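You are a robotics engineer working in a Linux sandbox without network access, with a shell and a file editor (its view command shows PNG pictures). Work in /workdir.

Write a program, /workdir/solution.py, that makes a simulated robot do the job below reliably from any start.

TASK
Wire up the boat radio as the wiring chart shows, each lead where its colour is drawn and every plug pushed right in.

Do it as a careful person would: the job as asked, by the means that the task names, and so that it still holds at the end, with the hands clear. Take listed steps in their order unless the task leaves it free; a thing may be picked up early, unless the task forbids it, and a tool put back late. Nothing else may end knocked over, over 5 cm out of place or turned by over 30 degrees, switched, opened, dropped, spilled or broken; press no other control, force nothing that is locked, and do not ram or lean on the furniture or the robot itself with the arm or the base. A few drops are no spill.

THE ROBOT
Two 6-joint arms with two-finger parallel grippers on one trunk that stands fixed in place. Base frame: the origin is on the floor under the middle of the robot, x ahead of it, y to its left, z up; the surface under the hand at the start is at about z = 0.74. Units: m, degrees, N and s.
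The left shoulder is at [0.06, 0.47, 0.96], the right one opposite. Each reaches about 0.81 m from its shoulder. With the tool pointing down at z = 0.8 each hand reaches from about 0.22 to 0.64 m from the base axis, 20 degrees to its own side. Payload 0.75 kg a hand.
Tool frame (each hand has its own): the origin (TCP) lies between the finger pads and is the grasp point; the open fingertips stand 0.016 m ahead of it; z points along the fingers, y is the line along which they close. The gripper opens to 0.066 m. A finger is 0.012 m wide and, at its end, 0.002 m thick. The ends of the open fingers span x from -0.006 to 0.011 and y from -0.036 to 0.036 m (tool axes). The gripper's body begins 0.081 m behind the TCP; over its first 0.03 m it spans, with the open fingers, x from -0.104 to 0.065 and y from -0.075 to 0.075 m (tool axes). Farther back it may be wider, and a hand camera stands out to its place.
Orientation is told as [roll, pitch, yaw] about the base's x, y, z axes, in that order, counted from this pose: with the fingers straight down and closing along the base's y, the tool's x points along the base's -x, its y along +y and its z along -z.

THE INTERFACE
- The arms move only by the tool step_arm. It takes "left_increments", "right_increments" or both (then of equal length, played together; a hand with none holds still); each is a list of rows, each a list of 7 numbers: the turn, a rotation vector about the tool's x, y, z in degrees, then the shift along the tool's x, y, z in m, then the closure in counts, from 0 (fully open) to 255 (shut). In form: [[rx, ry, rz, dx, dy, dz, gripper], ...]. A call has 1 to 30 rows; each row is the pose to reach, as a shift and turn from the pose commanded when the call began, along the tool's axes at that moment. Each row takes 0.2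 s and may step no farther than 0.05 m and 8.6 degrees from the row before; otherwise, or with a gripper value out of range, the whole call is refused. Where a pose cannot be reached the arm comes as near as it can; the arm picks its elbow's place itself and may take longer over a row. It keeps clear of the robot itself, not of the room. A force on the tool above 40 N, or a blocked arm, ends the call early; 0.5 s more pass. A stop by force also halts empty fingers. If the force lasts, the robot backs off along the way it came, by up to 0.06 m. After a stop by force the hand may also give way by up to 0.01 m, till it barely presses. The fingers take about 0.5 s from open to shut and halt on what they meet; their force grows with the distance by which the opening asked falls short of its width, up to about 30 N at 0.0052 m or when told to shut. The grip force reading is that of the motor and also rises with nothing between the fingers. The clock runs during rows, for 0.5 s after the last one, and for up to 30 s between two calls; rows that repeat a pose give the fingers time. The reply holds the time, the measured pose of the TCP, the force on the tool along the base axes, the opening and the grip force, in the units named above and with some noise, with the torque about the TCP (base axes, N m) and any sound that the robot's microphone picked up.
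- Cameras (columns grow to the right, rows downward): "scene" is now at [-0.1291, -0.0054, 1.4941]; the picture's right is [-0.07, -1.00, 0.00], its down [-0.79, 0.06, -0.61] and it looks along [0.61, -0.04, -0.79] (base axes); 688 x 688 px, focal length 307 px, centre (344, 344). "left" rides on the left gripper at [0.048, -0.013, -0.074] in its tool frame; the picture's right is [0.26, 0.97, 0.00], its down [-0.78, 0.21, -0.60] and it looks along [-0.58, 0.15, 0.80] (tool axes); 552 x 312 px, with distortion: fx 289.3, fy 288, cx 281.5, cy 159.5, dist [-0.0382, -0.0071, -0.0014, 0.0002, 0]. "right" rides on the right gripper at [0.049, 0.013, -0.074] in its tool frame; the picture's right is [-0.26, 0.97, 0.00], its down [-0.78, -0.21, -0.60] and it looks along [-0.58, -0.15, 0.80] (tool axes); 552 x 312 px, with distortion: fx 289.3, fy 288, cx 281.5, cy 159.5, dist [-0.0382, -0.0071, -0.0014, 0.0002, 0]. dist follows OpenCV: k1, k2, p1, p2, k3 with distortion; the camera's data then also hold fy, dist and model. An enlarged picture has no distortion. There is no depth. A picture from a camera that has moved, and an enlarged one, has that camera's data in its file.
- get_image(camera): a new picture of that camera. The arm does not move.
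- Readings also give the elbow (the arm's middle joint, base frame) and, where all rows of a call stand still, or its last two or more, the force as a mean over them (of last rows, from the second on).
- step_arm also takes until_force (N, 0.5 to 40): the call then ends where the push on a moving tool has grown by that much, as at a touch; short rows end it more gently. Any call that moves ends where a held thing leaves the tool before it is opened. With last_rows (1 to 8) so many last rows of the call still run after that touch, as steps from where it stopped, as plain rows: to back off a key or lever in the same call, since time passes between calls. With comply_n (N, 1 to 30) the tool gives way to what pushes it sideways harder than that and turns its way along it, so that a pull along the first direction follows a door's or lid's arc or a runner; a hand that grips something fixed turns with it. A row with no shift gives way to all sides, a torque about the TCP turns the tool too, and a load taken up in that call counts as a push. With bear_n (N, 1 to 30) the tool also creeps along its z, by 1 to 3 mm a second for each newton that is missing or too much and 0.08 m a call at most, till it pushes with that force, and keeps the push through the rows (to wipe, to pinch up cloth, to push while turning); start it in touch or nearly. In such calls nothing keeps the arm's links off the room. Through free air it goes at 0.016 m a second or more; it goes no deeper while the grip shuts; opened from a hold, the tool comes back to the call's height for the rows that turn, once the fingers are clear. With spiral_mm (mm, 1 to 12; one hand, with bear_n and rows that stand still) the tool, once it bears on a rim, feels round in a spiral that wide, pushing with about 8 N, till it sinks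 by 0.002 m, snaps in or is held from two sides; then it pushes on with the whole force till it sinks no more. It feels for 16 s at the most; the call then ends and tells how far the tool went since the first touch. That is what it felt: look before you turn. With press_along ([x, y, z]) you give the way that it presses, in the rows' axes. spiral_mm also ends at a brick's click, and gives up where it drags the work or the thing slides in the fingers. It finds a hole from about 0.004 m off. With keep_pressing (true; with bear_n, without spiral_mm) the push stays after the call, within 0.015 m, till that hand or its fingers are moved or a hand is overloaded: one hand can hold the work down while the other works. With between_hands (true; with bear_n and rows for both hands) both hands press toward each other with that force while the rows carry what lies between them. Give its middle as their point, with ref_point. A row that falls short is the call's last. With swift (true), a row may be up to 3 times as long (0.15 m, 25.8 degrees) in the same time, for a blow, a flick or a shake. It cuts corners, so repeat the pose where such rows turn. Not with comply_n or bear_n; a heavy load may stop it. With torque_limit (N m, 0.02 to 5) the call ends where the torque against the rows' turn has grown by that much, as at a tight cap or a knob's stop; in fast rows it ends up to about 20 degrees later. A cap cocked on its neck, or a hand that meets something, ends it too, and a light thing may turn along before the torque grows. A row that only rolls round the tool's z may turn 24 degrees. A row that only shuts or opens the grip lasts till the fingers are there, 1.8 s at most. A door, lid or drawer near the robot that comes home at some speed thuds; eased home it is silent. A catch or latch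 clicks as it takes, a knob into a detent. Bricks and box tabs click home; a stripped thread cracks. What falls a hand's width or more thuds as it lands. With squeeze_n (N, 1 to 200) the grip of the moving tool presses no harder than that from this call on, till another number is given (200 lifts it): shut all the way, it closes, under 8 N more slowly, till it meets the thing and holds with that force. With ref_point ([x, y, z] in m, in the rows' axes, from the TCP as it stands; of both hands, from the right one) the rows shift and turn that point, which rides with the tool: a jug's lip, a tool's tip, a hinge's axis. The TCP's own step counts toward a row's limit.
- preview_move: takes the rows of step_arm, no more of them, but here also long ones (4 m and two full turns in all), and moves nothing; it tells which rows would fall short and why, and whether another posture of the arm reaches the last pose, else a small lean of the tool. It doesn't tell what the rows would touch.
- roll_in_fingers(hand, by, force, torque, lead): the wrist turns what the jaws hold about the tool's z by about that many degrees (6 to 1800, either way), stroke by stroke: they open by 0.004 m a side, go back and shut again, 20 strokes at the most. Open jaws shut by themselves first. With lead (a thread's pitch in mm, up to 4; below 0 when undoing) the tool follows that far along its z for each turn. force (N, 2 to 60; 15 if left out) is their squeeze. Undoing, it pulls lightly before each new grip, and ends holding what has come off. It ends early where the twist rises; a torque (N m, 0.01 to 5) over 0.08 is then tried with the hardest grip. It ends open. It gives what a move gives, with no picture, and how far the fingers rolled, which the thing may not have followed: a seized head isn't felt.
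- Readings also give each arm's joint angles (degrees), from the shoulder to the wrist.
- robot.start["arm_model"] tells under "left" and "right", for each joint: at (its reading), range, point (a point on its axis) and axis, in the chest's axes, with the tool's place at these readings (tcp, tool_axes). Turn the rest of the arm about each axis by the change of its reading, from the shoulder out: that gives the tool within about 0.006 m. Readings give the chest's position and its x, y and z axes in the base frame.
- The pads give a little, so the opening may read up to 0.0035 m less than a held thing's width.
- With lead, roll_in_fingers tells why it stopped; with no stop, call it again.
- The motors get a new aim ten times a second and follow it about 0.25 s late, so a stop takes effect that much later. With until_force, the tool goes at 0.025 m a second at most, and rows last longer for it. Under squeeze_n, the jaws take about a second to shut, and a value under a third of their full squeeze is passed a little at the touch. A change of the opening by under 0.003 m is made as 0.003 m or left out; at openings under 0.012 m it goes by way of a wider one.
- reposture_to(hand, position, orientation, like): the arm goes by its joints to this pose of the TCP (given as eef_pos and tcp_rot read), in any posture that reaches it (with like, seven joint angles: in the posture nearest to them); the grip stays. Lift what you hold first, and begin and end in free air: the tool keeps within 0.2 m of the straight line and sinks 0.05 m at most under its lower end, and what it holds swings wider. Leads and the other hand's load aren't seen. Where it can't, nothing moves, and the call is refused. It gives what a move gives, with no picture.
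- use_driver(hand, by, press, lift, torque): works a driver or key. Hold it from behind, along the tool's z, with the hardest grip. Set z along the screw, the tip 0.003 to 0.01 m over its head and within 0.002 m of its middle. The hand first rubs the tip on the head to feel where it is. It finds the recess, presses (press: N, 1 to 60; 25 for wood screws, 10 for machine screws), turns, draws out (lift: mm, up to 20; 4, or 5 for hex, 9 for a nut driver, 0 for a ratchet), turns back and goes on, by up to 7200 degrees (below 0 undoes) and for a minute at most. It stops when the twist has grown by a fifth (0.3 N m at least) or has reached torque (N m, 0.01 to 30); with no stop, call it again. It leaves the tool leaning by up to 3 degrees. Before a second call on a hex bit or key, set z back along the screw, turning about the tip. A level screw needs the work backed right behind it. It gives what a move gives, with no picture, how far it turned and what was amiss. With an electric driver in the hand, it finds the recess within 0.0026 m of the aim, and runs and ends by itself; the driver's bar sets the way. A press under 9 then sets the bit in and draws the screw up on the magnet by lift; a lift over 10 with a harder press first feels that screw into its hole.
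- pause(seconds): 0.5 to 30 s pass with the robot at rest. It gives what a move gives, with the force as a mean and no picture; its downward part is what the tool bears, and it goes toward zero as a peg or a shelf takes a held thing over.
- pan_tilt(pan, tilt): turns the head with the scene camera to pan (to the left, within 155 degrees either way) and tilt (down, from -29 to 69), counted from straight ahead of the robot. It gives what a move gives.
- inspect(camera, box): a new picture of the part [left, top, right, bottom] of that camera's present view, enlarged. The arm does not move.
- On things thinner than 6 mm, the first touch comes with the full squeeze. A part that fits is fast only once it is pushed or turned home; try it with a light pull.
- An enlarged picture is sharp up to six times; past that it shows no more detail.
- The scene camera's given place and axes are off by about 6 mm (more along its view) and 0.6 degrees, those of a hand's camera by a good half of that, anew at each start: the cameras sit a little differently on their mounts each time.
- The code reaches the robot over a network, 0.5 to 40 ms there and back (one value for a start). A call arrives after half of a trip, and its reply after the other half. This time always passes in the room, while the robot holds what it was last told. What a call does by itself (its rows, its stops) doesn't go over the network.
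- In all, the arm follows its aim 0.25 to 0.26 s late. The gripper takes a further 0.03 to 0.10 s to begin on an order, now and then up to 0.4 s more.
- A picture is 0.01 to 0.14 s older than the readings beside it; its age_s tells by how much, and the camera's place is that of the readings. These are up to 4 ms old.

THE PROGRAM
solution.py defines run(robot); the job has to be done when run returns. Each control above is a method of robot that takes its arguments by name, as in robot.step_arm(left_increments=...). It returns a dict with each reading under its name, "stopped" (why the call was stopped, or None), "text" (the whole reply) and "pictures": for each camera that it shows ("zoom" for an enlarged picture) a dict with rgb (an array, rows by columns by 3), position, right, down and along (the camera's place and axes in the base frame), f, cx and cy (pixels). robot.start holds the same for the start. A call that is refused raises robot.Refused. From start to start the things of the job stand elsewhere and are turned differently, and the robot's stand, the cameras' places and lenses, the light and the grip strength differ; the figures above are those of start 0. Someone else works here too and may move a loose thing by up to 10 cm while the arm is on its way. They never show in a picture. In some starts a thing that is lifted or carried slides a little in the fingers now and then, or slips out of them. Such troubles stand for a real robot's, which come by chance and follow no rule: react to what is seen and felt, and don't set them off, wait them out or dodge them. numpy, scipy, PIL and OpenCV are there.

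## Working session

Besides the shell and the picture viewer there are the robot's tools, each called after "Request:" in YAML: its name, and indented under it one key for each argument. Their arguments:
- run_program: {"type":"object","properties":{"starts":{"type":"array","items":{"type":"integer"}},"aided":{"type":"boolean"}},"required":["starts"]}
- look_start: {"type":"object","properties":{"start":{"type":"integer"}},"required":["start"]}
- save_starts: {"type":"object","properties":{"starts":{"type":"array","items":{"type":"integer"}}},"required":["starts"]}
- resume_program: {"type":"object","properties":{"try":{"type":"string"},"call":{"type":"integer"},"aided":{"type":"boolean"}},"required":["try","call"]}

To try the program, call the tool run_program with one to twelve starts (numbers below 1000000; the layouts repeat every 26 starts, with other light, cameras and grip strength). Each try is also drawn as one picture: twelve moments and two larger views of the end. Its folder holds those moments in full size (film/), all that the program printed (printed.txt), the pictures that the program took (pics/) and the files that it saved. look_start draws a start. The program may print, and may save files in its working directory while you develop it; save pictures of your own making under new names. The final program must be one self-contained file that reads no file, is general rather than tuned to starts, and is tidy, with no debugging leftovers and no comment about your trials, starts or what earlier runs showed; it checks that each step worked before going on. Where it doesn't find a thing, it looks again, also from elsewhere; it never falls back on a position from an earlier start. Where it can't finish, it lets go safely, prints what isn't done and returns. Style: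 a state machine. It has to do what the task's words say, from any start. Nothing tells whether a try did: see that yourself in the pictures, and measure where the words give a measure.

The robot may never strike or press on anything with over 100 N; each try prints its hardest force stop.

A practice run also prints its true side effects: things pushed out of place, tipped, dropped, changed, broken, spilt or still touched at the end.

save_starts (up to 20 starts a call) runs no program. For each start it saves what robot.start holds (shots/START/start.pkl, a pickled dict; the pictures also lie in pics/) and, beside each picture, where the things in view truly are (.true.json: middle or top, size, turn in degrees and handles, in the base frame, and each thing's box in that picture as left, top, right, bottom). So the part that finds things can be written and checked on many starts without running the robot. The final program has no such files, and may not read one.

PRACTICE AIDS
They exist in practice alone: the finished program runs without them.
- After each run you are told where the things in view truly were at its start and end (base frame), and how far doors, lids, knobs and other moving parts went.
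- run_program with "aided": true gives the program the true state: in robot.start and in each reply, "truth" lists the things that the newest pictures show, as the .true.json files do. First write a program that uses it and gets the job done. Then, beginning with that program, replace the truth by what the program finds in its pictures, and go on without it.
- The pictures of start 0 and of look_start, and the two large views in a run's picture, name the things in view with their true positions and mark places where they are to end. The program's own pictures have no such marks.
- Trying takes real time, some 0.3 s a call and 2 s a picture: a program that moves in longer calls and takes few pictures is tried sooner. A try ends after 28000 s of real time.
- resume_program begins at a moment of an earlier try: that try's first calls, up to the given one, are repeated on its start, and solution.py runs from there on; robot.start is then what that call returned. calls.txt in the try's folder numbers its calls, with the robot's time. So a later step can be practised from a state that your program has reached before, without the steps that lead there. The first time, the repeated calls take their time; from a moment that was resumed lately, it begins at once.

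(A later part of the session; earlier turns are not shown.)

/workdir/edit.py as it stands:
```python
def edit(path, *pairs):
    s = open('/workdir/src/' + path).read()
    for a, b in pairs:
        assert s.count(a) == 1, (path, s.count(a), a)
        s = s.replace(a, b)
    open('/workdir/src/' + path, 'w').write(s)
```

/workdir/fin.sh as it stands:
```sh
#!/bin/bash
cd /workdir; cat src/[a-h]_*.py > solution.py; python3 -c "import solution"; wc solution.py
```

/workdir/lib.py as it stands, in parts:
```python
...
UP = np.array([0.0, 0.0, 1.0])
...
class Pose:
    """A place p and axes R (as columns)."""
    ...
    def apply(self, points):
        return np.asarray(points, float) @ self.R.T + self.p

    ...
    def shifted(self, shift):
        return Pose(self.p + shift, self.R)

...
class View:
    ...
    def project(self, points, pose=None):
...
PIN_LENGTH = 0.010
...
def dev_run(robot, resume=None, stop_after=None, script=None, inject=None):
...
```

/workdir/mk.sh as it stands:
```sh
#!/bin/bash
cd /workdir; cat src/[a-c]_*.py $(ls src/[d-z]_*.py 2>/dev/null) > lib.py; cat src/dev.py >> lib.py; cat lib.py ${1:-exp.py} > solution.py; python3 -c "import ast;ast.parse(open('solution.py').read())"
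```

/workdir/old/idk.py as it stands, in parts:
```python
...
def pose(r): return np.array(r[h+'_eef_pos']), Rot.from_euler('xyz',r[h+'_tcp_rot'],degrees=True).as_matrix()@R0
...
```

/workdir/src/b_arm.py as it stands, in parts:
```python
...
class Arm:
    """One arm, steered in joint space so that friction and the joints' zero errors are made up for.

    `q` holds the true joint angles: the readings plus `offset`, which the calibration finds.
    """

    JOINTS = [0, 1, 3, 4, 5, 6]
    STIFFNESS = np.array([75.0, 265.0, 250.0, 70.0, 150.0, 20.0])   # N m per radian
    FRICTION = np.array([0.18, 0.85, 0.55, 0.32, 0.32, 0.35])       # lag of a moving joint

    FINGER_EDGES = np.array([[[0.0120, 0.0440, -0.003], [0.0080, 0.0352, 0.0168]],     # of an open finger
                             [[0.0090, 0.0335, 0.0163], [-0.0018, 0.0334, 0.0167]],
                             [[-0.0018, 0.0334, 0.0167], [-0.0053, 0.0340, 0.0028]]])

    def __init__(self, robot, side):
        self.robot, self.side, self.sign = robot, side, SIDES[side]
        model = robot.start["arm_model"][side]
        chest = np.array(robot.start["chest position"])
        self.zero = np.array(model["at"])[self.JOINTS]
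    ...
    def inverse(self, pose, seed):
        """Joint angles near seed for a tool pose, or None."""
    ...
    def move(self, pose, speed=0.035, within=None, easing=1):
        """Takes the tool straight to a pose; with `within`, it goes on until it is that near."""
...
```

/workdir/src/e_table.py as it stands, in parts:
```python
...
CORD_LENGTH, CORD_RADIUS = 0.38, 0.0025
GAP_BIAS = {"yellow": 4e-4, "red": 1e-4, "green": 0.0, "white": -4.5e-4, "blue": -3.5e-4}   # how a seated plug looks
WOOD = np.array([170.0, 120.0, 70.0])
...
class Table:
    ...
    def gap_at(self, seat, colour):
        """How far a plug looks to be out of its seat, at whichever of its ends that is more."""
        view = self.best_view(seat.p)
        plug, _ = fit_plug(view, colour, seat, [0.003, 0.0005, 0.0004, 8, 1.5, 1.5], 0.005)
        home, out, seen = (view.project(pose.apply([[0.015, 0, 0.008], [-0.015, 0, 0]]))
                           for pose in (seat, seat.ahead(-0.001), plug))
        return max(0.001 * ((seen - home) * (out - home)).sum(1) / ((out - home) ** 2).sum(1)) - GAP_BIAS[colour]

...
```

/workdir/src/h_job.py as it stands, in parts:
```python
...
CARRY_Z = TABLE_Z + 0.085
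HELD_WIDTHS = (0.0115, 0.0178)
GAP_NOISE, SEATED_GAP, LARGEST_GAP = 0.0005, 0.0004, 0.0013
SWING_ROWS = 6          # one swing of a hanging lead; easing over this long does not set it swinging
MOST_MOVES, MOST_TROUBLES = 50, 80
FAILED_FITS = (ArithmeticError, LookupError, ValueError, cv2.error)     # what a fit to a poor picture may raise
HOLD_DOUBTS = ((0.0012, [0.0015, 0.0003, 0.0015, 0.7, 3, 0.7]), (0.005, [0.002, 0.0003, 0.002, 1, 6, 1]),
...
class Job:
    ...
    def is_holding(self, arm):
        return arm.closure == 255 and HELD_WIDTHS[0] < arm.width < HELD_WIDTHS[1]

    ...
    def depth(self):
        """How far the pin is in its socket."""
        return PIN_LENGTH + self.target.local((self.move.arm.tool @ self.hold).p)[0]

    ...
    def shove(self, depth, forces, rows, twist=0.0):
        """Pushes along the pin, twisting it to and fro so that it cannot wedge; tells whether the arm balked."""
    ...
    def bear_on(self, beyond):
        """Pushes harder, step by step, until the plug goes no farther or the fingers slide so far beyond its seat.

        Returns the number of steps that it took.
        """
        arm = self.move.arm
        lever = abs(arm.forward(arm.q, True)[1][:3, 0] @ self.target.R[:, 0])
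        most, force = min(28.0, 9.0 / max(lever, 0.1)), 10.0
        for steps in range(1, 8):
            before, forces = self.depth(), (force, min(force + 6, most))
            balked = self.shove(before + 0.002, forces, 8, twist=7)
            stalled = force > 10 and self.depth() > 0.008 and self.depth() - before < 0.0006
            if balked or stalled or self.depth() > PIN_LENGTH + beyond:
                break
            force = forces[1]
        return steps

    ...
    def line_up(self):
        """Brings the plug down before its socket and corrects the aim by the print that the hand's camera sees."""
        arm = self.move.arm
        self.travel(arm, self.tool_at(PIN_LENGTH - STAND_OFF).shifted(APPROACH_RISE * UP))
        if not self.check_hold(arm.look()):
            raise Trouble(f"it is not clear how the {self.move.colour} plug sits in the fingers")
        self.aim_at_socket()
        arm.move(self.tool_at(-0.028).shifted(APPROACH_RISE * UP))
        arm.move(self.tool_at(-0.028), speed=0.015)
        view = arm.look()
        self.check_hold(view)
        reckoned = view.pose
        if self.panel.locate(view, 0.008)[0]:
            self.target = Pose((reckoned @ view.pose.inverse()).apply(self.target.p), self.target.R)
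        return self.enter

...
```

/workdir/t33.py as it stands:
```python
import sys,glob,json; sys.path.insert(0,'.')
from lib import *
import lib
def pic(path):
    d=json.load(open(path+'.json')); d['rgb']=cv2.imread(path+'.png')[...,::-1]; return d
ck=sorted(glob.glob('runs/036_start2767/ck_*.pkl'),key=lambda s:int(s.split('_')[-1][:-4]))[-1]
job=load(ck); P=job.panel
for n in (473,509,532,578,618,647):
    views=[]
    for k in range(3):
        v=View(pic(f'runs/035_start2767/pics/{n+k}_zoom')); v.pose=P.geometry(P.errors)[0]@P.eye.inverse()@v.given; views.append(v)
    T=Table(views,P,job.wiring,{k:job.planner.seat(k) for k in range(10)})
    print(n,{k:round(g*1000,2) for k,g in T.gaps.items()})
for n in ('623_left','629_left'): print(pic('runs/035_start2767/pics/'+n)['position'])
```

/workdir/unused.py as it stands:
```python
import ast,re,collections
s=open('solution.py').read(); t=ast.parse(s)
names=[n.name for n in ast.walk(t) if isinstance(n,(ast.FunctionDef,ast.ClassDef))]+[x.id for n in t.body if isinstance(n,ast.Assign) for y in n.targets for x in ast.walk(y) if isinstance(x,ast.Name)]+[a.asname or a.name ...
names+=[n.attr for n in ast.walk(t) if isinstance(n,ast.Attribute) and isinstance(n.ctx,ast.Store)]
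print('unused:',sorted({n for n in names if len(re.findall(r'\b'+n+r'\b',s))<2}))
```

```bash
cd /workdir && python3 - <<'E'
from edit import edit
edit('e_table.py',
 ('''view.project(pose.apply([[0.015, 0, 0.008], [-0.015, 0, 0]]))''',
  '''view.project(pose.apply([[0.015, 0, 0], [-0.015, 0, 0]]) + np.outer((0.008, 0), UP))'''),
 ('''GAP_BIAS = {"yellow": 4e-4, "red": 1e-4, "green": 0.0, "white": -4.5e-4, "blue": -3.5e-4}   # how a seated plug looks''',
  '''GAP_BIAS = {"yellow": 4e-4, "red": 0.0, "green": 1e-4, "white": -4e-4, "blue": -1.5e-4}     # how a seated plug looks'''))
edit('h_job.py',
 ('GAP_NOISE, SEATED_GAP, LARGEST_GAP = 0.0005, 0.0004, 0.0013','GAP_NOISE, SEATED_GAP, LARGEST_GAP = 0.0005, 0.0004, 0.0015'),
 ('''HELD_WIDTHS = (0.0115, 0.0178)
''','''HELD_WIDTHS = (0.0115, 0.0178)
ROLLED_WIDTH = 0.0215   # a plug that has rolled in its socket is held across its edges
PUSHES = (10, 16, 22, 24, 26, 28, 28, 28)
LARGEST_CORRECTION = 0.002
'''),
 ('''        return arm.closure == 255 and HELD_WIDTHS[0] < arm.width < HELD_WIDTHS[1]''',
  '''        widest = ROLLED_WIDTH if self.move.in_socket else HELD_WIDTHS[1]
        return arm.closure == 255 and HELD_WIDTHS[0] < arm.width < widest'''),
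 ('''        most, force = min(28.0, 9.0 / max(lever, 0.1)), 10.0
        for steps in range(1, 8):
            before, forces = self.depth(), (force, min(force + 6, most))
            balked = self.shove(before + 0.002, forces, 8, twist=7)
            stalled = force > 10 and self.depth() > 0.008 and self.depth() - before < 0.0006
            if balked or stalled or self.depth() > PIN_LENGTH + beyond:
                break
            force = forces[1]
''','''        pushes = np.minimum(PUSHES, arm.WAIST_TORQUE / max(lever, 0.1))
        for steps, forces in enumerate(zip(pushes, pushes[1:]), 1):
            before = self.depth()
            balked = self.shove(before + 0.002, forces, 8, twist=7)
            stalled = steps > 1 and self.depth() > 0.008 and self.depth() - before < 0.0006
            if balked or stalled or self.depth() > PIN_LENGTH + beyond:
                break
'''),
 ('''            self.target = Pose((reckoned @ view.pose.inverse()).apply(self.target.p), self.target.R)
''','''            shift = (reckoned @ view.pose.inverse()).apply(self.target.p) - self.target.p
            self.target = self.target.shifted(shift / max(1.0, np.linalg.norm(shift) / LARGEST_CORRECTION))
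'''))
edit('b_arm.py',
 ('''    FRICTION = np.array([0.18, 0.85, 0.55, 0.32, 0.32, 0.35])       # lag of a moving joint
''','''    FRICTION = np.array([0.18, 0.85, 0.55, 0.32, 0.32, 0.35])       # lag of a moving joint
    WAIST_TORQUE = 9.0                                              # N m; under more, the arm counts as blocked
'''))
E
awk 'length>120' src/[a-h]_*.py; sed -n '/def gap_at/,/def taken_by/p' src/e_table.py; sed -n '/def bear_on/,/getting ready/p' src/h_job.py; sed -n 1,22p src/h_job.py; ./mk.sh; python3 t33.py | sed 's/np.float64//g'; grep -n "yS0R\|RESEAT\|gaps" runs/039_start30281/trace.txt | sed -n 7,12p | cut -c1-140; ls runs/039_start30281/ck_* | tr '\n' ' ' | sed 's#runs/039_start30281/##g'
```

```text
    def gap_at(self, seat, colour):
        """How far a plug looks to be out of its seat, at whichever of its ends that is more."""
        view = self.best_view(seat.p)
        plug, _ = fit_plug(view, colour, seat, [0.003, 0.0005, 0.0004, 8, 1.5, 1.5], 0.005)
        home, out, seen = (view.project(pose.apply([[0.015, 0, 0], [-0.015, 0, 0]]) + np.outer((0.008, 0), UP))
                           for pose in (seat, seat.ahead(-0.001), plug))
        return max(0.001 * ((seen - home) * (out - home)).sum(1) / ((out - home) ** 2).sum(1)) - GAP_BIAS[colour]

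    def taken_by(self, colours):
    def bear_on(self, beyond):
        """Pushes harder, step by step, until the plug goes no farther or the fingers slide so far beyond its seat.

        Returns the number of steps that it took.
        """
        arm = self.move.arm
        lever = abs(arm.forward(arm.q, True)[1][:3, 0] @ self.target.R[:, 0])
        pushes = np.minimum(PUSHES, arm.WAIST_TORQUE / max(lever, 0.1))
        for steps, forces in enumerate(zip(pushes, pushes[1:]), 1):
            before = self.depth()
            balked = self.shove(before + 0.002, forces, 8, twist=7)
            stalled = steps > 1 and self.depth() > 0.008 and self.depth() - before < 0.0006
            if balked or stalled or self.depth() > PIN_LENGTH + beyond:
                break
        return steps

    # ------------------------------------------------ getting ready


# ---------------------------------------------------------------- the job

JAW_GAP = 0.030
CARRY_Z = TABLE_Z + 0.085
HELD_WIDTHS = (0.0115, 0.0178)
ROLLED_WIDTH = 0.0215   # a plug that has rolled in its socket is held across its edges
PUSHES = (10, 16, 22, 24, 26, 28, 28, 28)
LARGEST_CORRECTION = 0.002
GAP_NOISE, SEATED_GAP, LARGEST_GAP = 0.0005, 0.0004, 0.0015
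SWING_ROWS = 6          # one swing of a hanging lead; easing over this long does not set it swinging
MOST_MOVES, MOST_TROUBLES = 50, 80
FAILED_FITS = (ArithmeticError, LookupError, ValueError, cv2.error)     # what a fit to a poor picture may raise
HOLD_DOUBTS = ((0.0012, [0.0015, 0.0003, 0.0015, 0.7, 3, 0.7]), (0.005, [0.002, 0.0003, 0.002, 1, 6, 1]),
               (0.014, [0.006, 0.0003, 0.006, 1, 15, 1]))
SEARCH = 0.003 * np.array([(0, 0), (0, 1), (0, -1), (1, 0), (-1, 0), (1, 1), (-1, 1), (1, -1), (-1, -1),
                           (0, 2), (0, -2)])
CALIBRATION = {        # beside which socket, how far before and above it; the hand's yaw, pitch and roll
    "left": [(1.5, 0.15, 0.09, 0, 18, 0), (0.3, 0.12, 0.06, 0, 30, 25), (1.5, 0.10, 0.05, -15, 22, 0),
             (2.3, 0.09, 0.04, 22, 30, 0), (3.3, 0.10, 0.04, 0, 30, -20), (4.0, 0.17, 0.05, 0, 30, 0)],
    "right": [(7.3, 0.15, 0.09, 0, 18, 0), (8.6, 0.12, 0.06, 0, 25, 25), (7.6, 0.10, 0.05, 0, 30, -25),
473 {0: (0.26), 1: (0.78), 2: (0.39), 3: (0.21), 5: (0.98), 6: (0.23), 9: (0.16)}
509 {0: (0.23), 1: (0.77), 2: (0.42), 3: (0.22), 5: (0.75), 6: (0.32), 8: (0.15), 9: (0.21)}
532 {0: (0.15), 1: (1.02), 2: (0.33), 3: (0.16), 5: (0.74), 6: (0.22), 8: (0.23), 9: (0.26)}
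578 {0: (0.16), 1: (0.87), 2: (0.33), 3: (0.18), 5: (0.74), 6: (0.32), 7: (0.13), 8: (0.11), 9: (0.16)}
618 {0: (0.19), 1: (0.93), 2: (0.35), 3: (0.19), 4: (0.28), 5: (0.75), 6: (0.36), 7: (0.16), 8: (0.16), 9: (0.2)}
647 {0: (0.19), 1: (0.37), 2: (0.33), 3: (0.26), 4: (0.31), 5: (0.71), 6: (0.15), 7: (0.05), 8: (0.17), 9: (0.25)}
[0.4079, 0.1894, 0.8634]
[0.4299, 0.1906, 0.8351]
140: 267  428.9   gaps 0:1.3 1:0.2 2:-0.6 3:-0.1 loose ggwwbb cpu 1.2
163: 308  499.3   gaps 0:1.5 1:0.4 2:-0.5 3:-0.1 6:-0.0 loose ggwwb cpu 1.1
165: 308  499.3 take -0.1 yellow [0.508 0.29 ] yaw-1 left lean25 land0.0 -> S0 RESEAT
171: 322  515.3   gaps 0:1.2 1:0.3 2:-0.5 3:-0.1 6:-0.1 loose ggwwb cpu 1.2
193: 361  574.2   gaps 0:1.4 1:0.3 2:-0.5 3:-0.1 6:-0.0 9:-0.2 loose ggww cpu 1.2
195: 361  574.2 take 1.0 yellow [0.508 0.29 ] yaw-1 left lean30 land0.0 -> S0 RESEAT
ck_117.pkl ck_122.pkl ck_140.pkl ck_145.pkl ck_160.pkl ck_165.pkl ck_187.pkl ck_192.pkl ck_200.pkl ck_206.pkl ck_239.pkl ck_244.pkl ck_262.pkl ck_267.pkl ck_279.pkl ck_284.pkl ck_303.pkl ck_308.pkl ck_315.pkl ck_317.pkl ck_322.pkl ck_330.pkl ck_336.pkl ck_356.pkl ck_361.pkl ck_371.pkl ck_373.pkl ck_378.pkl ck_385.pkl ck_387.pkl ck_392.pkl ck_41.pkl ck_412.pkl ck_417.pkl ck_424.pkl ck_426.pkl ck_431.pkl ck_439.pkl ck_44.pkl ck_441.pkl ck_446.pkl ck_459.pkl ck_464.pkl ck_482.pkl ck_487.pkl ck_494.pkl ck_500.pkl ck_522.pkl ck_527.pkl ck_544.pkl ck_549.pkl ck_562.pkl ck_567.pkl ck_57.pkl ck_587.pkl ck_592.pkl ck_599.pkl ck_605.pkl ck_62.pkl ck_624.pkl ck_629.pkl ck_650.pkl ck_655.pkl ck_80.pkl ck_85.pkl ck_92.pkl ck_98.pkl 
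```

```bash
cd /workdir && cat > exp_roll.py <<'E'
def force(job, spy): job.table.gaps[0] = 0.0016
def run(robot): dev_run(robot, resume=('runs/039_start30281', 308), inject=force, stop_after=1)
E
./mk.sh exp_roll.py
```

```text
(no output)
```

Request:
resume_program:
  try: "039_start30281"
  call: 308
  aided: true

```text
start 30281: the program ran to its end; ended at 589 s after 61 calls; force stops 0; side effects: none; picture: runs/040_start30281/film.png
truly, at the start (base frame, m): yellow radio lead middle [0.294, -0.045, 0.744]; yellow radio plug middle [0.41, -0.014, 0.748], turned -98.0 degrees; yellow radio plug middle [0.395, -0.109, 0.748], turned -98.0 degrees; red radio lead middle [0.365, 0.106, 0.743]; red radio plug middle [0.477, 0.148, 0.748], turned -93.0 degrees; red radio plug middle [0.472, 0.053, 0.748], turned -93.0 degrees; green radio lead middle [0.296, 0.239, 0.743]; green radio plug middle [0.401, 0.297, 0.748], turned -85.0 degrees; green radio plug middle [0.41, 0.202, 0.748], turned -85.0 degrees; white radio lead middle [0.277, -0.356, 0.743]; white radio plug middle [0.395, -0.334, 0.748], turned -103.0 degrees; white radio plug middle [0.373, -0.428, 0.748], turned -103.0 degrees; blue radio lead middle [0.349, -0.091, 0.743]; blue radio plug middle [0.468, -0.078, 0.748], turned -107.0 degrees; blue radio plug middle [0.44, -0.169, 0.748], turned -107.0 degrees
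truly, at the end (base frame, m): yellow radio lead middle [0.398, 0.245, 0.771]; yellow radio plug middle [0.505, 0.19, 0.78], turned -90.0 degrees; yellow radio plug middle [0.505, 0.295, 0.78], turned 90.0 degrees; red radio lead middle [0.397, 0.075, 0.771]; red radio plug middle [0.505, 0.028, 0.78], turned -90.0 degrees; red radio plug middle [0.505, 0.12, 0.78], turned 90.0 degrees; green radio lead middle [0.325, 0.318, 0.762]; green radio plug middle [0.295, 0.192, 0.748], turned 61.0 degrees; green radio plug middle [0.41, 0.417, 0.748], turned -24.0 degrees; white radio lead middle [0.297, -0.403, 0.746]; white radio plug middle [0.423, -0.496, 0.748], turned 77.0 degrees; white radio plug middle [0.347, -0.251, 0.748], turned 144.0 degrees; blue radio lead middle [0.429, -0.274, 0.763]; blue radio plug middle [0.505, -0.128, 0.78], turned -90.0 degrees; blue radio plug middle [0.505, -0.42, 0.78], turned -90.0 degrees
```

```bash
cd /workdir && head -24 runs/040*/trace.txt | cut -c1-150
```

```text
 308    0.0 choose 
 308    0.0 take -0.1 yellow [0.508 0.29 ] yaw-1 left lean25 land0.0 -> S0 RESEAT
 311  503.5   fit share 0.97 moved [ 0.9 -1.1  1.3] [-27.2   0.1  -0.2] w 29.9 vs truth [ 3.9 -6.   1.2] 179.1 -0.0
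 315  507.4   fit share 0.71 moved [-0.7 -0.   1.4] [-0.1 -1.5 -0.1] w 20.4 vs truth [ 3.  -6.   2.1] 179.5 1.5
 315  507.4   fit share 0.74 moved [-0.7 -0.   1.4] [-0.3 -1.5  0.1] w 20.4 vs truth [ 3.  -6.   2.2] 179.7 1.4
 315  507.4   fit share 0.72 moved [-0.9 -0.1  1.7] [-0.2 -2.8 -0.1] w 20.4 vs truth [ 2.8 -6.1  2.5] 179.5 2.8
 315  507.4 push_home 
 316  510.0   shove 16 N at [12.7 -0.2 -0.1] F [-16.   2.  -1.] w 15.0
 321  517.6   shove 16 N at [ 9.6 -0.4 -0.7] F [-24.   4.   0.] w 15.0
 322  520.1   shove 22 N at [10.7 -0.5 -0.9] F [-28.   3.  -0.] w 15.0
 323  522.6   shove 24 N at [11.7 -0.7 -1.2] F [-30.   3.  -0.] w 15.0
 323  522.6 let_go 
 326  526.8 survey 
 331  531.0   gaps 0:0.6 1:0.3 2:-0.2 3:0.2 6:0.0 loose ggwwb cpu 1.0
 331  531.0   true y0(180,0) y0 r0(180,0) r0 b0
 331  531.0 choose 
 331  531.0 take 1.0 blue [ 0.404 -0.383] yaw-42 right lean30 land0.0 -> S9
 334  537.0   fit share 0.88 moved [ 1.2 -1.2 -0.2] [-0.3  0.6 -0.6] w 29.9 vs truth [-2.4 -6.  -0.2] -1.2 -0.6
 340  544.1   fit share 0.89 moved [-0.9 -0.2  0.2] [-0.2  1.1  0.5] w 15.0 vs truth [-3.2 -4.5  0.6] -0.9 -1.2
 340  544.1   fit share 0.93 moved [-1.  -0.1  0.3] [-0.4  1.5  0.8] w 15.0 vs truth [-3.2 -4.4  0.7] -0.6 -1.5
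 340  544.1   fit share 0.91 moved [-1.2 -0.1  0.4] [-0.3  1.6  0.9] w 15.0 vs truth [-3.3 -4.2  0.8] -0.5 -1.7
 340  544.1 draw_out 
 340  544.1 line_up 
 343  548.4   fit share 1.00 moved [ 0.4 -0.1 -0. ] [ 0.2 -0.3 -1.2] w 15.0 vs truth [-2.3 -4.6  0.6] -1.3 -0.6
```

```bash
cd /workdir && mkdir -p old/v8 && cp src/*.py old/v8/ && ./fin.sh && cp solution.py old/v8/final_solution.py && python3 unused.py; grep -n -E "open\(|pickle|truth|dev_run|import os|Spy" solution.py; awk 'length>120' solution.py | wc -l; tail -3 solution.py; md5sum solution.py
```

```text
 1870 11640 97366 solution.py
unused: ['__matmul__']
0

def run(robot):
    Job(robot).run()
64f795a34d5ab8baf4d3253dcb706240  solution.py
```

Request:
run_program:
  starts: [39990,40019,40049,40077,40107,40137,20,21,22,23,24,25]

```text
start 39990: the program ran to its end; ended at 1007 s after 618 calls; force stops 0; side effects: none; picture: runs/041_start39990/film.png
truly, at the start (base frame, m): yellow radio lead middle [0.296, -0.089, 0.745]; yellow radio plug middle [0.367, 0.011, 0.748], turned -62.0 degrees; yellow radio plug middle [0.411, -0.075, 0.748], turned -57.0 degrees; red radio lead middle [0.282, 0.094, 0.743]; red radio plug middle [0.365, 0.181, 0.748], turned -67.0 degrees; red radio plug middle [0.401, 0.092, 0.748], turned -67.0 degrees; green radio lead middle [0.32, 0.238, 0.743]; green radio plug middle [0.416, 0.281, 0.748], turned -78.0 degrees; green radio plug middle [0.436, 0.187, 0.748], turned -78.0 degrees; white radio lead middle [0.261, -0.348, 0.743]; white radio plug middle [0.374, -0.309, 0.748], turned -94.0 degrees; white radio plug middle [0.367, -0.404, 0.748], turned -94.0 degrees; blue radio lead middle [0.34, -0.184, 0.744]; blue radio plug middle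 [0.464, -0.167, 0.748], turned -101.0 degrees; blue radio plug middle [0.428, -0.253, 0.748], turned -102.0 degrees
truly, at the end (base frame, m): yellow radio lead middle [0.397, 0.244, 0.763]; yellow radio plug middle [0.505, 0.295, 0.78], turned -90.0 degrees; yellow radio plug middle [0.505, 0.19, 0.78], turned -78.0 degrees; red radio lead middle [0.397, 0.071, 0.76]; red radio plug middle [0.505, 0.12, 0.78], turned -90.0 degrees; red radio plug middle [0.505, 0.028, 0.78], turned -90.0 degrees; green radio lead middle [0.418, -0.132, 0.77]; green radio plug middle [0.505, -0.024, 0.78], turned 90.0 degrees; green radio plug middle [0.505, -0.225, 0.78], turned -90.0 degrees; white radio lead middle [0.414, -0.193, 0.78]; white radio plug middle [0.505, -0.076, 0.78], turned -90.0 degrees; white radio plug middle [0.505, -0.325, 0.78], turned -90.0 degrees; blue radio lead middle [0.432, -0.276, 0.765]; blue radio plug middle [0.505, -0.42, 0.78], turned 90.0 degrees; blue radio plug middle [0.505, -0.128, 0.78], turned -90.0 degrees
the chart shows, from left to right: yellow, yellow, red, red, green, white, blue, green, white, blue
done: all ten plugs are right in

start 40019: the program ran to its end; ended at 1133 s after 682 calls; force stops 0; side effects: none; picture: runs/041_start40019/film.png
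truly, at the start (base frame, m): yellow radio lead middle [0.314, 0.057, 0.743]; yellow radio plug middle [0.417, 0.117, 0.748], turned -84.0 degrees; yellow radio plug middle [0.43, 0.022, 0.748], turned -83.0 degrees; red radio lead middle [0.254, 0.143, 0.744]; red radio plug middle [0.375, 0.158, 0.748], turned -106.0 degrees; red radio plug middle [0.343, 0.066, 0.748], turned -105.0 degrees; green radio lead middle [0.345, 0.351, 0.743]; green radio plug middle [0.465, 0.348, 0.748], turned -116.0 degrees; green radio plug middle [0.423, 0.261, 0.748], turned -115.0 degrees; white radio lead middle [0.277, -0.418, 0.743]; white radio plug middle [0.338, -0.315, 0.748], turned -54.0 degrees; white radio plug middle [0.395, -0.393, 0.748], turned -54.0 degrees; blue radio lead middle [0.357, -0.327, 0.743]; blue radio plug middle [0.418, -0.224, 0.748], turned -54.0 degrees; blue radio plug middle [0.474, -0.302, 0.748], turned -54.0 degrees; wiring chart middle [0.769, -0.04, 0.948], turned -92.0 degrees
truly, at the end (base frame, m): yellow radio lead middle [0.398, 0.242, 0.76]; yellow radio plug middle [0.505, 0.295, 0.78], turned -90.0 degrees; yellow radio plug middle [0.505, 0.19, 0.78], turned -90.0 degrees; red radio lead middle [0.397, 0.073, 0.76]; red radio plug middle [0.505, 0.12, 0.78], turned -90.0 degrees; red radio plug middle [0.505, 0.028, 0.78], turned -90.0 degrees; green radio lead middle [0.406, -0.131, 0.771]; green radio plug middle [0.505, -0.024, 0.78], turned 90.0 degrees; green radio plug middle [0.505, -0.225, 0.78], turned -90.0 degrees; white radio lead middle [0.416, -0.206, 0.775]; white radio plug middle [0.505, -0.325, 0.78], turned 90.0 degrees; white radio plug middle [0.505, -0.076, 0.78], turned -90.0 degrees; blue radio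 lead middle [0.432, -0.276, 0.767]; blue radio plug middle [0.505, -0.128, 0.78], turned 90.0 degrees; blue radio plug middle [0.505, -0.42, 0.78], turned -90.0 degrees
the chart shows, from left to right: yellow, yellow, red, red, green, white, blue, green, white, blue
done: all ten plugs are right in

start 40049: the program ran to its end; ended at 1112 s after 696 calls; force stops 0; side effects: none; picture: runs/041_start40049/film.png
truly, at the start (base frame, m): yellow radio lead middle [0.292, 0.031, 0.744]; yellow radio plug middle [0.391, 0.099, 0.748], turned -79.0 degrees; yellow radio plug middle [0.409, 0.004, 0.748], turned -79.0 degrees; red radio lead middle [0.297, -0.014, 0.743]; red radio plug middle [0.396, 0.054, 0.748], turned -79.0 degrees; red radio plug middle [0.414, -0.04, 0.748], turned -79.0 degrees; green radio lead middle [0.3, 0.224, 0.743]; green radio plug middle [0.358, 0.329, 0.748], turned -52.0 degrees; green radio plug middle [0.416, 0.253, 0.748], turned -52.0 degrees; white radio lead middle [0.276, -0.276, 0.744]; white radio plug middle [0.391, -0.307, 0.748], turned -133.0 degrees; white radio plug middle [0.33, -0.387, 0.748], turned -128.0 degrees; blue radio lead middle [0.328, -0.227, 0.743]; blue radio plug middle [0.395, -0.128, 0.748], turned -58.0 degrees; blue radio plug middle [0.446, -0.209, 0.748], turned -58.0 degrees; wiring chart middle [0.748, -0.111, 0.948], turned -96.0 degrees
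truly, at the end (base frame, m): yellow radio lead middle [0.398, 0.242, 0.76]; yellow radio plug middle [0.505, 0.295, 0.78], turned -90.0 degrees; yellow radio plug middle [0.505, 0.19, 0.78], turned -90.0 degrees; red radio lead middle [0.397, 0.075, 0.76]; red radio plug middle [0.505, 0.12, 0.78], turned -90.0 degrees; red radio plug middle [0.505, 0.028, 0.78], turned -90.0 degrees; green radio lead middle [0.406, -0.128, 0.763]; green radio plug middle [0.505, -0.225, 0.78], turned 90.0 degrees; green radio plug middle [0.505, -0.024, 0.78], turned 107.0 degrees; white radio lead middle [0.414, -0.202, 0.764]; white radio plug middle [0.505, -0.076, 0.78], turned 90.0 degrees; white radio plug middle [0.505, -0.325, 0.78], turned -90.0 degrees; blue radio lead middle [0.429, -0.274, 0.763]; blue radio plug middle [0.505, -0.128, 0.78], turned -90.0 degrees; blue radio plug middle [0.505, -0.42, 0.78], turned -90.0 degrees
the chart shows, from left to right: yellow, yellow, red, red, green, white, blue, green, white, blue
done: all ten plugs are right in

start 40077: the program ran to its end; ended at 919 s after 578 calls; force stops 0; side effects: none; picture: runs/041_start40077/film.png
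truly, at the start (base frame, m): yellow radio lead middle [0.301, -0.098, 0.743]; yellow radio plug middle [0.389, -0.018, 0.748], turned -71.0 degrees; yellow radio plug middle [0.42, -0.109, 0.748], turned -71.0 degrees; red radio lead middle [0.309, 0.079, 0.743]; red radio plug middle [0.411, 0.142, 0.748], turned -82.0 degrees; red radio plug middle [0.424, 0.047, 0.748], turned -82.0 degrees; green radio lead middle [0.295, 0.319, 0.743]; green radio plug middle [0.414, 0.33, 0.748], turned -108.0 degrees; green radio plug middle [0.384, 0.239, 0.748], turned -108.0 degrees; white radio lead middle [0.285, -0.402, 0.743]; white radio plug middle [0.354, -0.304, 0.748], turned -59.0 degrees; white radio plug middle [0.404, -0.386, 0.748], turned -59.0 degrees; blue radio lead middle [0.308, -0.237, 0.743]; blue radio plug middle [0.399, -0.159, 0.748], turned -73.0 degrees; blue radio plug middle [0.427, -0.251, 0.748], turned -73.0 degrees
truly, at the end (base frame, m): yellow radio lead middle [0.406, 0.234, 0.774]; yellow radio plug middle [0.505, 0.19, 0.78], turned -90.0 degrees; yellow radio plug middle [0.505, 0.295, 0.78], turned 68.0 degrees; red radio lead middle [0.402, 0.075, 0.776]; red radio plug middle [0.505, 0.028, 0.78], turned -90.0 degrees; red radio plug middle [0.505, 0.12, 0.78], turned 76.0 degrees; green radio lead middle [0.406, -0.124, 0.762]; green radio plug middle [0.505, -0.225, 0.78], turned 90.0 degrees; green radio plug middle [0.505, -0.024, 0.78], turned 90.0 degrees; white radio lead middle [0.416, -0.2, 0.758]; white radio plug middle [0.505, -0.076, 0.78], turned -90.0 degrees; white radio plug middle [0.505, -0.325, 0.78], turned -90.0 degrees; blue radio lead middle [0.429, -0.274, 0.762]; blue radio plug middle [0.505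, -0.128, 0.78], turned -90.0 degrees; blue radio plug middle [0.505, -0.42, 0.78], turned -90.0 degrees
the chart shows, from left to right: yellow, yellow, red, red, green, white, blue, green, white, blue
done: all ten plugs are right in

start 40107: the program ran to its end; ended at 917 s after 568 calls; force stops 0; side effects: none; picture: runs/041_start40107/film.png
truly, at the start (base frame, m): yellow radio lead middle [0.332, 0.007, 0.743]; yellow radio plug middle [0.451, 0.024, 0.748], turned -106.0 degrees; yellow radio plug middle [0.425, -0.068, 0.748], turned -105.0 degrees; red radio lead middle [0.312, 0.175, 0.743]; red radio plug middle [0.432, 0.163, 0.748], turned -119.0 degrees; red radio plug middle [0.385, 0.08, 0.748], turned -119.0 degrees; green radio lead middle [0.296, 0.313, 0.743]; green radio plug middle [0.405, 0.364, 0.748], turned -88.0 degrees; green radio plug middle [0.407, 0.268, 0.748], turned -88.0 degrees; white radio lead middle [0.274, -0.392, 0.743]; white radio plug middle [0.382, -0.339, 0.748], turned -88.0 degrees; white radio plug middle [0.386, -0.435, 0.748], turned -88.0 degrees; blue radio lead middle [0.335, -0.13, 0.743]; blue radio plug middle [0.453, -0.148, 0.748], turned -122.0 degrees; blue radio plug middle [0.402, -0.23, 0.748], turned -122.0 degrees
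truly, at the end (base frame, m): yellow radio lead middle [0.398, 0.246, 0.771]; yellow radio plug middle [0.505, 0.19, 0.78], turned -90.0 degrees; yellow radio plug middle [0.505, 0.295, 0.78], turned 90.0 degrees; red radio lead middle [0.402, 0.071, 0.775]; red radio plug middle [0.505, 0.028, 0.78], turned -96.0 degrees; red radio plug middle [0.505, 0.12, 0.78], turned -90.0 degrees; green radio lead middle [0.406, -0.125, 0.759]; green radio plug middle [0.505, -0.024, 0.78], turned -90.0 degrees; green radio plug middle [0.505, -0.225, 0.78], turned -90.0 degrees; white radio lead middle [0.415, -0.2, 0.767]; white radio plug middle [0.505, -0.325, 0.78], turned 90.0 degrees; white radio plug middle [0.505, -0.076, 0.78], turned -88.0 degrees; blue radio lead middle [0.43, -0.274, 0.762]; blue radio plug middle [0.505, -0.128, 0.78], turned -90.0 degrees; blue radio plug middle [0.505, -0.42, 0.78], turned -90.0 degrees
the chart shows, from left to right: yellow, yellow, red, red, green, white, blue, green, white, blue
done: all ten plugs are right in

start 40137: the program ran to its end; ended at 1012 s after 621 calls; force stops 0; side effects: none; picture: runs/041_start40137/film.png
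truly, at the start (base frame, m): yellow radio lead middle [0.349, 0.108, 0.751]; yellow radio plug middle [0.468, 0.105, 0.748], turned -117.0 degrees; yellow radio plug middle [0.424, 0.02, 0.748], turned -117.0 degrees; red radio lead middle [0.255, 0.116, 0.744]; red radio plug middle [0.373, 0.14, 0.748], turned -101.0 degrees; red radio plug middle [0.352, 0.047, 0.748], turned -101.0 degrees; green radio lead middle [0.259, 0.139, 0.743]; green radio plug middle [0.357, 0.199, 0.748], turned -84.0 degrees; green radio plug middle [0.378, 0.104, 0.748], turned -84.0 degrees; white radio lead middle [0.304, -0.287, 0.743]; white radio plug middle [0.402, -0.219, 0.748], turned -79.0 degrees; white radio plug middle [0.421, -0.313, 0.748], turned -79.0 degrees; blue radio lead middle [0.255, -0.102, 0.743]; blue radio plug middle [0.372, -0.076, 0.748], turned -101.0 degrees; blue radio plug middle [0.353, -0.17, 0.748], turned -101.0 degrees
truly, at the end (base frame, m): yellow radio lead middle [0.402, 0.247, 0.772]; yellow radio plug middle [0.505, 0.295, 0.78], turned -90.0 degrees; yellow radio plug middle [0.505, 0.19, 0.78], turned 90.0 degrees; red radio lead middle [0.397, 0.073, 0.76]; red radio plug middle [0.505, 0.12, 0.78], turned -90.0 degrees; red radio plug middle [0.505, 0.028, 0.78], turned -90.0 degrees; green radio lead middle [0.405, -0.123, 0.764]; green radio plug middle [0.505, -0.225, 0.78], turned -90.0 degrees; green radio plug middle [0.505, -0.024, 0.78], turned 90.0 degrees; white radio lead middle [0.416, -0.2, 0.759]; white radio plug middle [0.505, -0.076, 0.78], turned -90.0 degrees; white radio plug middle [0.505, -0.325, 0.78], turned -90.0 degrees; blue radio lead middle [0.43, -0.276, 0.779]; blue radio plug middle [0.505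, -0.42, 0.78], turned 90.0 degrees; blue radio plug middle [0.505, -0.128, 0.78], turned -90.0 degrees
the chart shows, from left to right: yellow, yellow, red, red, green, white, blue, green, white, blue
done: all ten plugs are right in

start 20: the program ran to its end; ended at 1053 s after 650 calls; force stops 0; side effects: none; picture: runs/041_start20/film.png
truly, at the start (base frame, m): yellow radio lead middle [0.326, -0.034, 0.744]; yellow radio plug middle [0.43, 0.023, 0.748], turned -83.0 degrees; yellow radio plug middle [0.44, -0.073, 0.748], turned -86.0 degrees; red radio lead middle [0.252, -0.035, 0.743]; red radio plug middle [0.34, 0.047, 0.748], turned -70.0 degrees; red radio plug middle [0.372, -0.044, 0.748], turned -70.0 degrees; green radio lead middle [0.273, 0.212, 0.743]; green radio plug middle [0.354, 0.301, 0.748], turned -66.0 degrees; green radio plug middle [0.393, 0.213, 0.748], turned -66.0 degrees; white radio lead middle [0.319, -0.382, 0.743]; white radio plug middle [0.429, -0.334, 0.748], turned -90.0 degrees; white radio plug middle [0.429, -0.43, 0.748], turned -90.0 degrees; blue radio lead middle [0.25, -0.11, 0.746]; blue radio plug middle [0.368, -0.127, 0.748], turned -126.0 degrees; blue radio plug middle [0.315, -0.211, 0.748], turned -118.0 degrees
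truly, at the end (base frame, m): yellow radio lead middle [0.402, 0.247, 0.776]; yellow radio plug middle [0.505, 0.19, 0.78], turned -90.0 degrees; yellow radio plug middle [0.505, 0.295, 0.78], turned 84.0 degrees; red radio lead middle [0.397, 0.074, 0.76]; red radio plug middle [0.505, 0.12, 0.78], turned -90.0 degrees; red radio plug middle [0.505, 0.028, 0.78], turned -90.0 degrees; green radio lead middle [0.419, -0.142, 0.771]; green radio plug middle [0.505, -0.225, 0.78], turned 91.0 degrees; green radio plug middle [0.505, -0.024, 0.78], turned -90.0 degrees; white radio lead middle [0.413, -0.195, 0.779]; white radio plug middle [0.505, -0.325, 0.78], turned 90.0 degrees; white radio plug middle [0.505, -0.076, 0.78], turned -90.0 degrees; blue radio lead middle [0.431, -0.274, 0.76]; blue radio plug middle [0.505, -0.128, 0.78], turned -90.0 degrees; blue radio plug middle [0.505, -0.42, 0.78], turned -90.0 degrees
the chart shows, from left to right: yellow, yellow, red, red, green, white, blue, green, white, blue
line_up: the green plug sits badly in the fingers
done: all ten plugs are right in

start 21: the program ran to its end; ended at 1095 s after 673 calls; force stops 1, the hardest at 40 N; side effects: none; picture: runs/041_start21/film.png
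truly, at the start (base frame, m): yellow radio lead middle [0.284, -0.04, 0.744]; yellow radio plug middle [0.392, 0.009, 0.748], turned -89.0 degrees; yellow radio plug middle [0.396, -0.089, 0.748], turned -90.0 degrees; red radio lead middle [0.275, 0.148, 0.744]; red radio plug middle [0.397, 0.155, 0.748], turned -111.0 degrees; red radio plug middle [0.359, 0.065, 0.748], turned -110.0 degrees; green radio lead middle [0.343, 0.224, 0.743]; green radio plug middle [0.416, 0.324, 0.748], turned -58.0 degrees; green radio plug middle [0.458, 0.237, 0.748], turned -59.0 degrees; white radio lead middle [0.264, -0.308, 0.743]; white radio plug middle [0.349, -0.223, 0.748], turned -69.0 degrees; white radio plug middle [0.384, -0.312, 0.748], turned -69.0 degrees; blue radio lead middle [0.299, -0.041, 0.744]; blue radio plug middle [0.419, -0.046, 0.748], turned -117.0 degrees; blue radio plug middle [0.376, -0.133, 0.748], turned -115.0 degrees
truly, at the end (base frame, m): yellow radio lead middle [0.398, 0.242, 0.76]; yellow radio plug middle [0.505, 0.295, 0.78], turned -90.0 degrees; yellow radio plug middle [0.505, 0.19, 0.78], turned -90.0 degrees; red radio lead middle [0.398, 0.068, 0.765]; red radio plug middle [0.505, 0.12, 0.78], turned -90.0 degrees; red radio plug middle [0.505, 0.028, 0.78], turned -90.0 degrees; green radio lead middle [0.407, -0.129, 0.766]; green radio plug middle [0.505, -0.024, 0.78], turned 90.0 degrees; green radio plug middle [0.505, -0.225, 0.78], turned -90.0 degrees; white radio lead middle [0.415, -0.2, 0.766]; white radio plug middle [0.505, -0.325, 0.78], turned 90.0 degrees; white radio plug middle [0.505, -0.076, 0.78], turned 90.0 degrees; blue radio lead middle [0.429, -0.274, 0.767]; blue radio plug middle [0.505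, -0.128, 0.78], turned -90.0 degrees; blue radio plug middle [0.505, -0.42, 0.78], turned -90.0 degrees
the chart shows, from left to right: yellow, yellow, red, red, green, white, blue, green, white, blue
hoist: the left arm was stopped: stopped in row 8 (left hand): the force on the tool passed its limit at 40 N (the readings are from after the stop); the commanded pose is now the measured one
done: all ten plugs are right in

start 22: the program ran to its end; ended at 1362 s after 838 calls; force stops 0; side effects: none; picture: runs/041_start22/film.png
truly, at the start (base frame, m): yellow radio lead middle [0.334, -0.152, 0.743]; yellow radio plug middle [0.444, -0.105, 0.748], turned -90.0 degrees; yellow radio plug middle [0.443, -0.201, 0.748], turned -90.0 degrees; red radio lead middle [0.293, 0.112, 0.743]; red radio plug middle [0.395, 0.175, 0.748], turned -82.0 degrees; red radio plug middle [0.408, 0.08, 0.748], turned -82.0 degrees; green radio lead middle [0.292, 0.292, 0.743]; green radio plug middle [0.404, 0.335, 0.748], turned -93.0 degrees; green radio plug middle [0.399, 0.239, 0.748], turned -93.0 degrees; white radio lead middle [0.359, -0.433, 0.743]; white radio plug middle [0.441, -0.346, 0.748], turned -67.0 degrees; white radio plug middle [0.479, -0.435, 0.748], turned -67.0 degrees; blue radio lead middle [0.273, -0.242, 0.744]; blue radio plug middle [0.377, -0.177, 0.748], turned -82.0 degrees; blue radio plug middle [0.387, -0.276, 0.748], turned -82.0 degrees; wiring chart middle [0.759, -0.062, 0.948], turned -91.0 degrees
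truly, at the end (base frame, m): yellow radio lead middle [0.402, 0.247, 0.776]; yellow radio plug middle [0.505, 0.19, 0.78], turned -90.0 degrees; yellow radio plug middle [0.505, 0.295, 0.78], turned -64.0 degrees; red radio lead middle [0.402, 0.077, 0.776]; red radio plug middle [0.505, 0.028, 0.78], turned -90.0 degrees; red radio plug middle [0.505, 0.12, 0.78], turned 78.0 degrees; green radio lead middle [0.407, -0.13, 0.764]; green radio plug middle [0.505, -0.225, 0.78], turned 90.0 degrees; green radio plug middle [0.505, -0.024, 0.78], turned -90.0 degrees; white radio lead middle [0.414, -0.2, 0.763]; white radio plug middle [0.505, -0.076, 0.78], turned -90.0 degrees; white radio plug middle [0.505, -0.325, 0.78], turned -90.0 degrees; blue radio lead middle [0.429, -0.273, 0.766]; blue radio plug middle [0.505, -0.128, 0.78], turned -82.0 degrees; blue radio plug middle [0.505, -0.42, 0.78], turned -90.0 degrees
the chart shows, from left to right: yellow, yellow, red, red, green, white, blue, green, white, blue
done: all ten plugs are right in

start 23: the program ran to its end; ended at 57 s after 57 calls; force stops 0; side effects: none; picture: runs/041_start23/film.png
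truly, at the start (base frame, m): yellow radio lead middle [0.343, 0.203, 0.744]; yellow radio plug middle [0.468, 0.199, 0.748], turned -114.0 degrees; yellow radio plug middle [0.416, 0.114, 0.748], turned -111.0 degrees; red radio lead middle [0.356, 0.216, 0.743]; red radio plug middle [0.464, 0.261, 0.748], turned -94.0 degrees; red radio plug middle [0.466, 0.164, 0.748], turned -90.0 degrees; green radio lead middle [0.308, 0.362, 0.743]; green radio plug middle [0.414, 0.418, 0.748], turned -86.0 degrees; green radio plug middle [0.421, 0.322, 0.748], turned -86.0 degrees; white radio lead middle [0.358, -0.314, 0.743]; white radio plug middle [0.471, -0.273, 0.748], turned -94.0 degrees; white radio plug middle [0.464, -0.369, 0.748], turned -94.0 degrees; blue radio lead middle [0.299, -0.04, 0.743]; blue radio plug middle [0.419, -0.052, 0.748], turned -119.0 degrees; blue radio plug middle [0.372, -0.136, 0.748], turned -119.0 degrees
truly, at the end (base frame, m): yellow radio lead middle [0.343, 0.203, 0.744]; yellow radio plug middle [0.468, 0.199, 0.748], turned -114.0 degrees; yellow radio plug middle [0.416, 0.114, 0.748], turned -111.0 degrees; red radio lead middle [0.356, 0.216, 0.743]; red radio plug middle [0.464, 0.261, 0.748], turned -94.0 degrees; red radio plug middle [0.466, 0.164, 0.748], turned -90.0 degrees; green radio lead middle [0.308, 0.362, 0.743]; green radio plug middle [0.414, 0.418, 0.748], turned -86.0 degrees; green radio plug middle [0.421, 0.322, 0.748], turned -86.0 degrees; white radio lead middle [0.358, -0.314, 0.743]; white radio plug middle [0.471, -0.273, 0.748], turned -94.0 degrees; white radio plug middle [0.464, -0.369, 0.748], turned -94.0 degrees; blue radio lead middle [0.299, -0.04, 0.743]; blue radio plug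 middle [0.419, -0.052, 0.748], turned -119.0 degrees; blue radio plug middle [0.372, -0.136, 0.748], turned -119.0 degrees
the chart shows, from left to right: yellow, yellow, red, red, green, white, blue, green, white, blue
calibrate: the right arm cannot reach [0.345 0.104 0.83 ]
find_sockets: only 5 sockets are in sight
find_sockets: only 7 sockets are in sight
find_sockets: only 7 sockets are in sight
the sockets are not found
not done: no lead is plugged in

start 24: the program ran to its end; ended at 1005 s after 622 calls; force stops 0; side effects: none; picture: runs/041_start24/film.png
truly, at the start (base frame, m): yellow radio lead middle [0.29, -0.068, 0.743]; yellow radio plug middle [0.402, -0.024, 0.748], turned -92.0 degrees; yellow radio plug middle [0.398, -0.12, 0.748], turned -92.0 degrees; red radio lead middle [0.275, 0.068, 0.743]; red radio plug middle [0.38, 0.126, 0.748], turned -85.0 degrees; red radio plug middle [0.388, 0.03, 0.748], turned -85.0 degrees; green radio lead middle [0.289, 0.263, 0.743]; green radio plug middle [0.405, 0.296, 0.748], turned -98.0 degrees; green radio plug middle [0.391, 0.2, 0.748], turned -98.0 degrees; white radio lead middle [0.374, -0.354, 0.743]; white radio plug middle [0.489, -0.386, 0.748], turned -129.0 degrees; white radio plug middle [0.429, -0.46, 0.748], turned -129.0 degrees; blue radio lead middle [0.365, -0.18, 0.743]; blue radio plug middle [0.478, -0.141, 0.748], turned -95.0 degrees; blue radio plug middle [0.47, -0.236, 0.748], turned -95.0 degrees; wiring chart middle [0.77, -0.149, 0.948], turned -93.0 degrees
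truly, at the end (base frame, m): yellow radio lead middle [0.398, 0.246, 0.771]; yellow radio plug middle [0.505, 0.19, 0.78], turned -90.0 degrees; yellow radio plug middle [0.505, 0.295, 0.78], turned 90.0 degrees; red radio lead middle [0.402, 0.077, 0.776]; red radio plug middle [0.505, 0.028, 0.78], turned -90.0 degrees; red radio plug middle [0.505, 0.12, 0.78], turned 57.0 degrees; green radio lead middle [0.407, -0.13, 0.765]; green radio plug middle [0.505, -0.225, 0.78], turned 90.0 degrees; green radio plug middle [0.505, -0.024, 0.78], turned -90.0 degrees; white radio lead middle [0.415, -0.2, 0.762]; white radio plug middle [0.505, -0.076, 0.78], turned -90.0 degrees; white radio plug middle [0.505, -0.325, 0.78], turned -90.0 degrees; blue radio lead middle [0.43, -0.274, 0.762]; blue radio plug middle [0.505, -0.128, 0.78], turned -90.0 degrees; blue radio plug middle [0.505, -0.42, 0.78], turned -90.0 degrees
the chart shows, from left to right: yellow, yellow, red, red, green, white, blue, green, white, blue
done: all ten plugs are right in

start 25: the program ran to its end; ended at 1019 s after 631 calls; force stops 0; side effects: none; picture: runs/041_start25/film.png
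truly, at the start (base frame, m): yellow radio lead middle [0.273, -0.009, 0.743]; yellow radio plug middle [0.392, 0.009, 0.748], turned -105.0 degrees; yellow radio plug middle [0.367, -0.084, 0.748], turned -105.0 degrees; red radio lead middle [0.34, 0.108, 0.743]; red radio plug middle [0.435, 0.181, 0.748], turned -76.0 degrees; red radio plug middle [0.458, 0.088, 0.748], turned -76.0 degrees; green radio lead middle [0.25, 0.254, 0.743]; green radio plug middle [0.354, 0.313, 0.748], turned -84.0 degrees; green radio plug middle [0.364, 0.218, 0.748], turned -84.0 degrees; white radio lead middle [0.367, -0.42, 0.743]; white radio plug middle [0.481, -0.383, 0.748], turned -95.0 degrees; white radio plug middle [0.472, -0.479, 0.748], turned -95.0 degrees; blue radio lead middle [0.279, -0.161, 0.743]; blue radio plug middle [0.397, -0.14, 0.748], turned -104.0 degrees; blue radio plug middle [0.374, -0.234, 0.748], turned -104.0 degrees; wiring chart middle [0.785, -0.117, 0.948], turned -106.0 degrees
truly, at the end (base frame, m): yellow radio lead middle [0.398, 0.242, 0.76]; yellow radio plug middle [0.505, 0.295, 0.78], turned -90.0 degrees; yellow radio plug middle [0.505, 0.19, 0.78], turned -90.0 degrees; red radio lead middle [0.397, 0.075, 0.76]; red radio plug middle [0.505, 0.12, 0.78], turned -90.0 degrees; red radio plug middle [0.505, 0.028, 0.78], turned -90.0 degrees; green radio lead middle [0.406, -0.131, 0.768]; green radio plug middle [0.505, -0.225, 0.78], turned 90.0 degrees; green radio plug middle [0.505, -0.024, 0.78], turned -90.0 degrees; white radio lead middle [0.416, -0.206, 0.777]; white radio plug middle [0.505, -0.325, 0.78], turned 90.0 degrees; white radio plug middle [0.505, -0.076, 0.78], turned -90.0 degrees; blue radio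 lead middle [0.429, -0.274, 0.763]; blue radio plug middle [0.505, -0.128, 0.78], turned -90.0 degrees; blue radio plug middle [0.505, -0.42, 0.78], turned -90.0 degrees
the chart shows, from left to right: yellow, yellow, red, red, green, white, blue, green, white, blue
done: all ten plugs are right in
```

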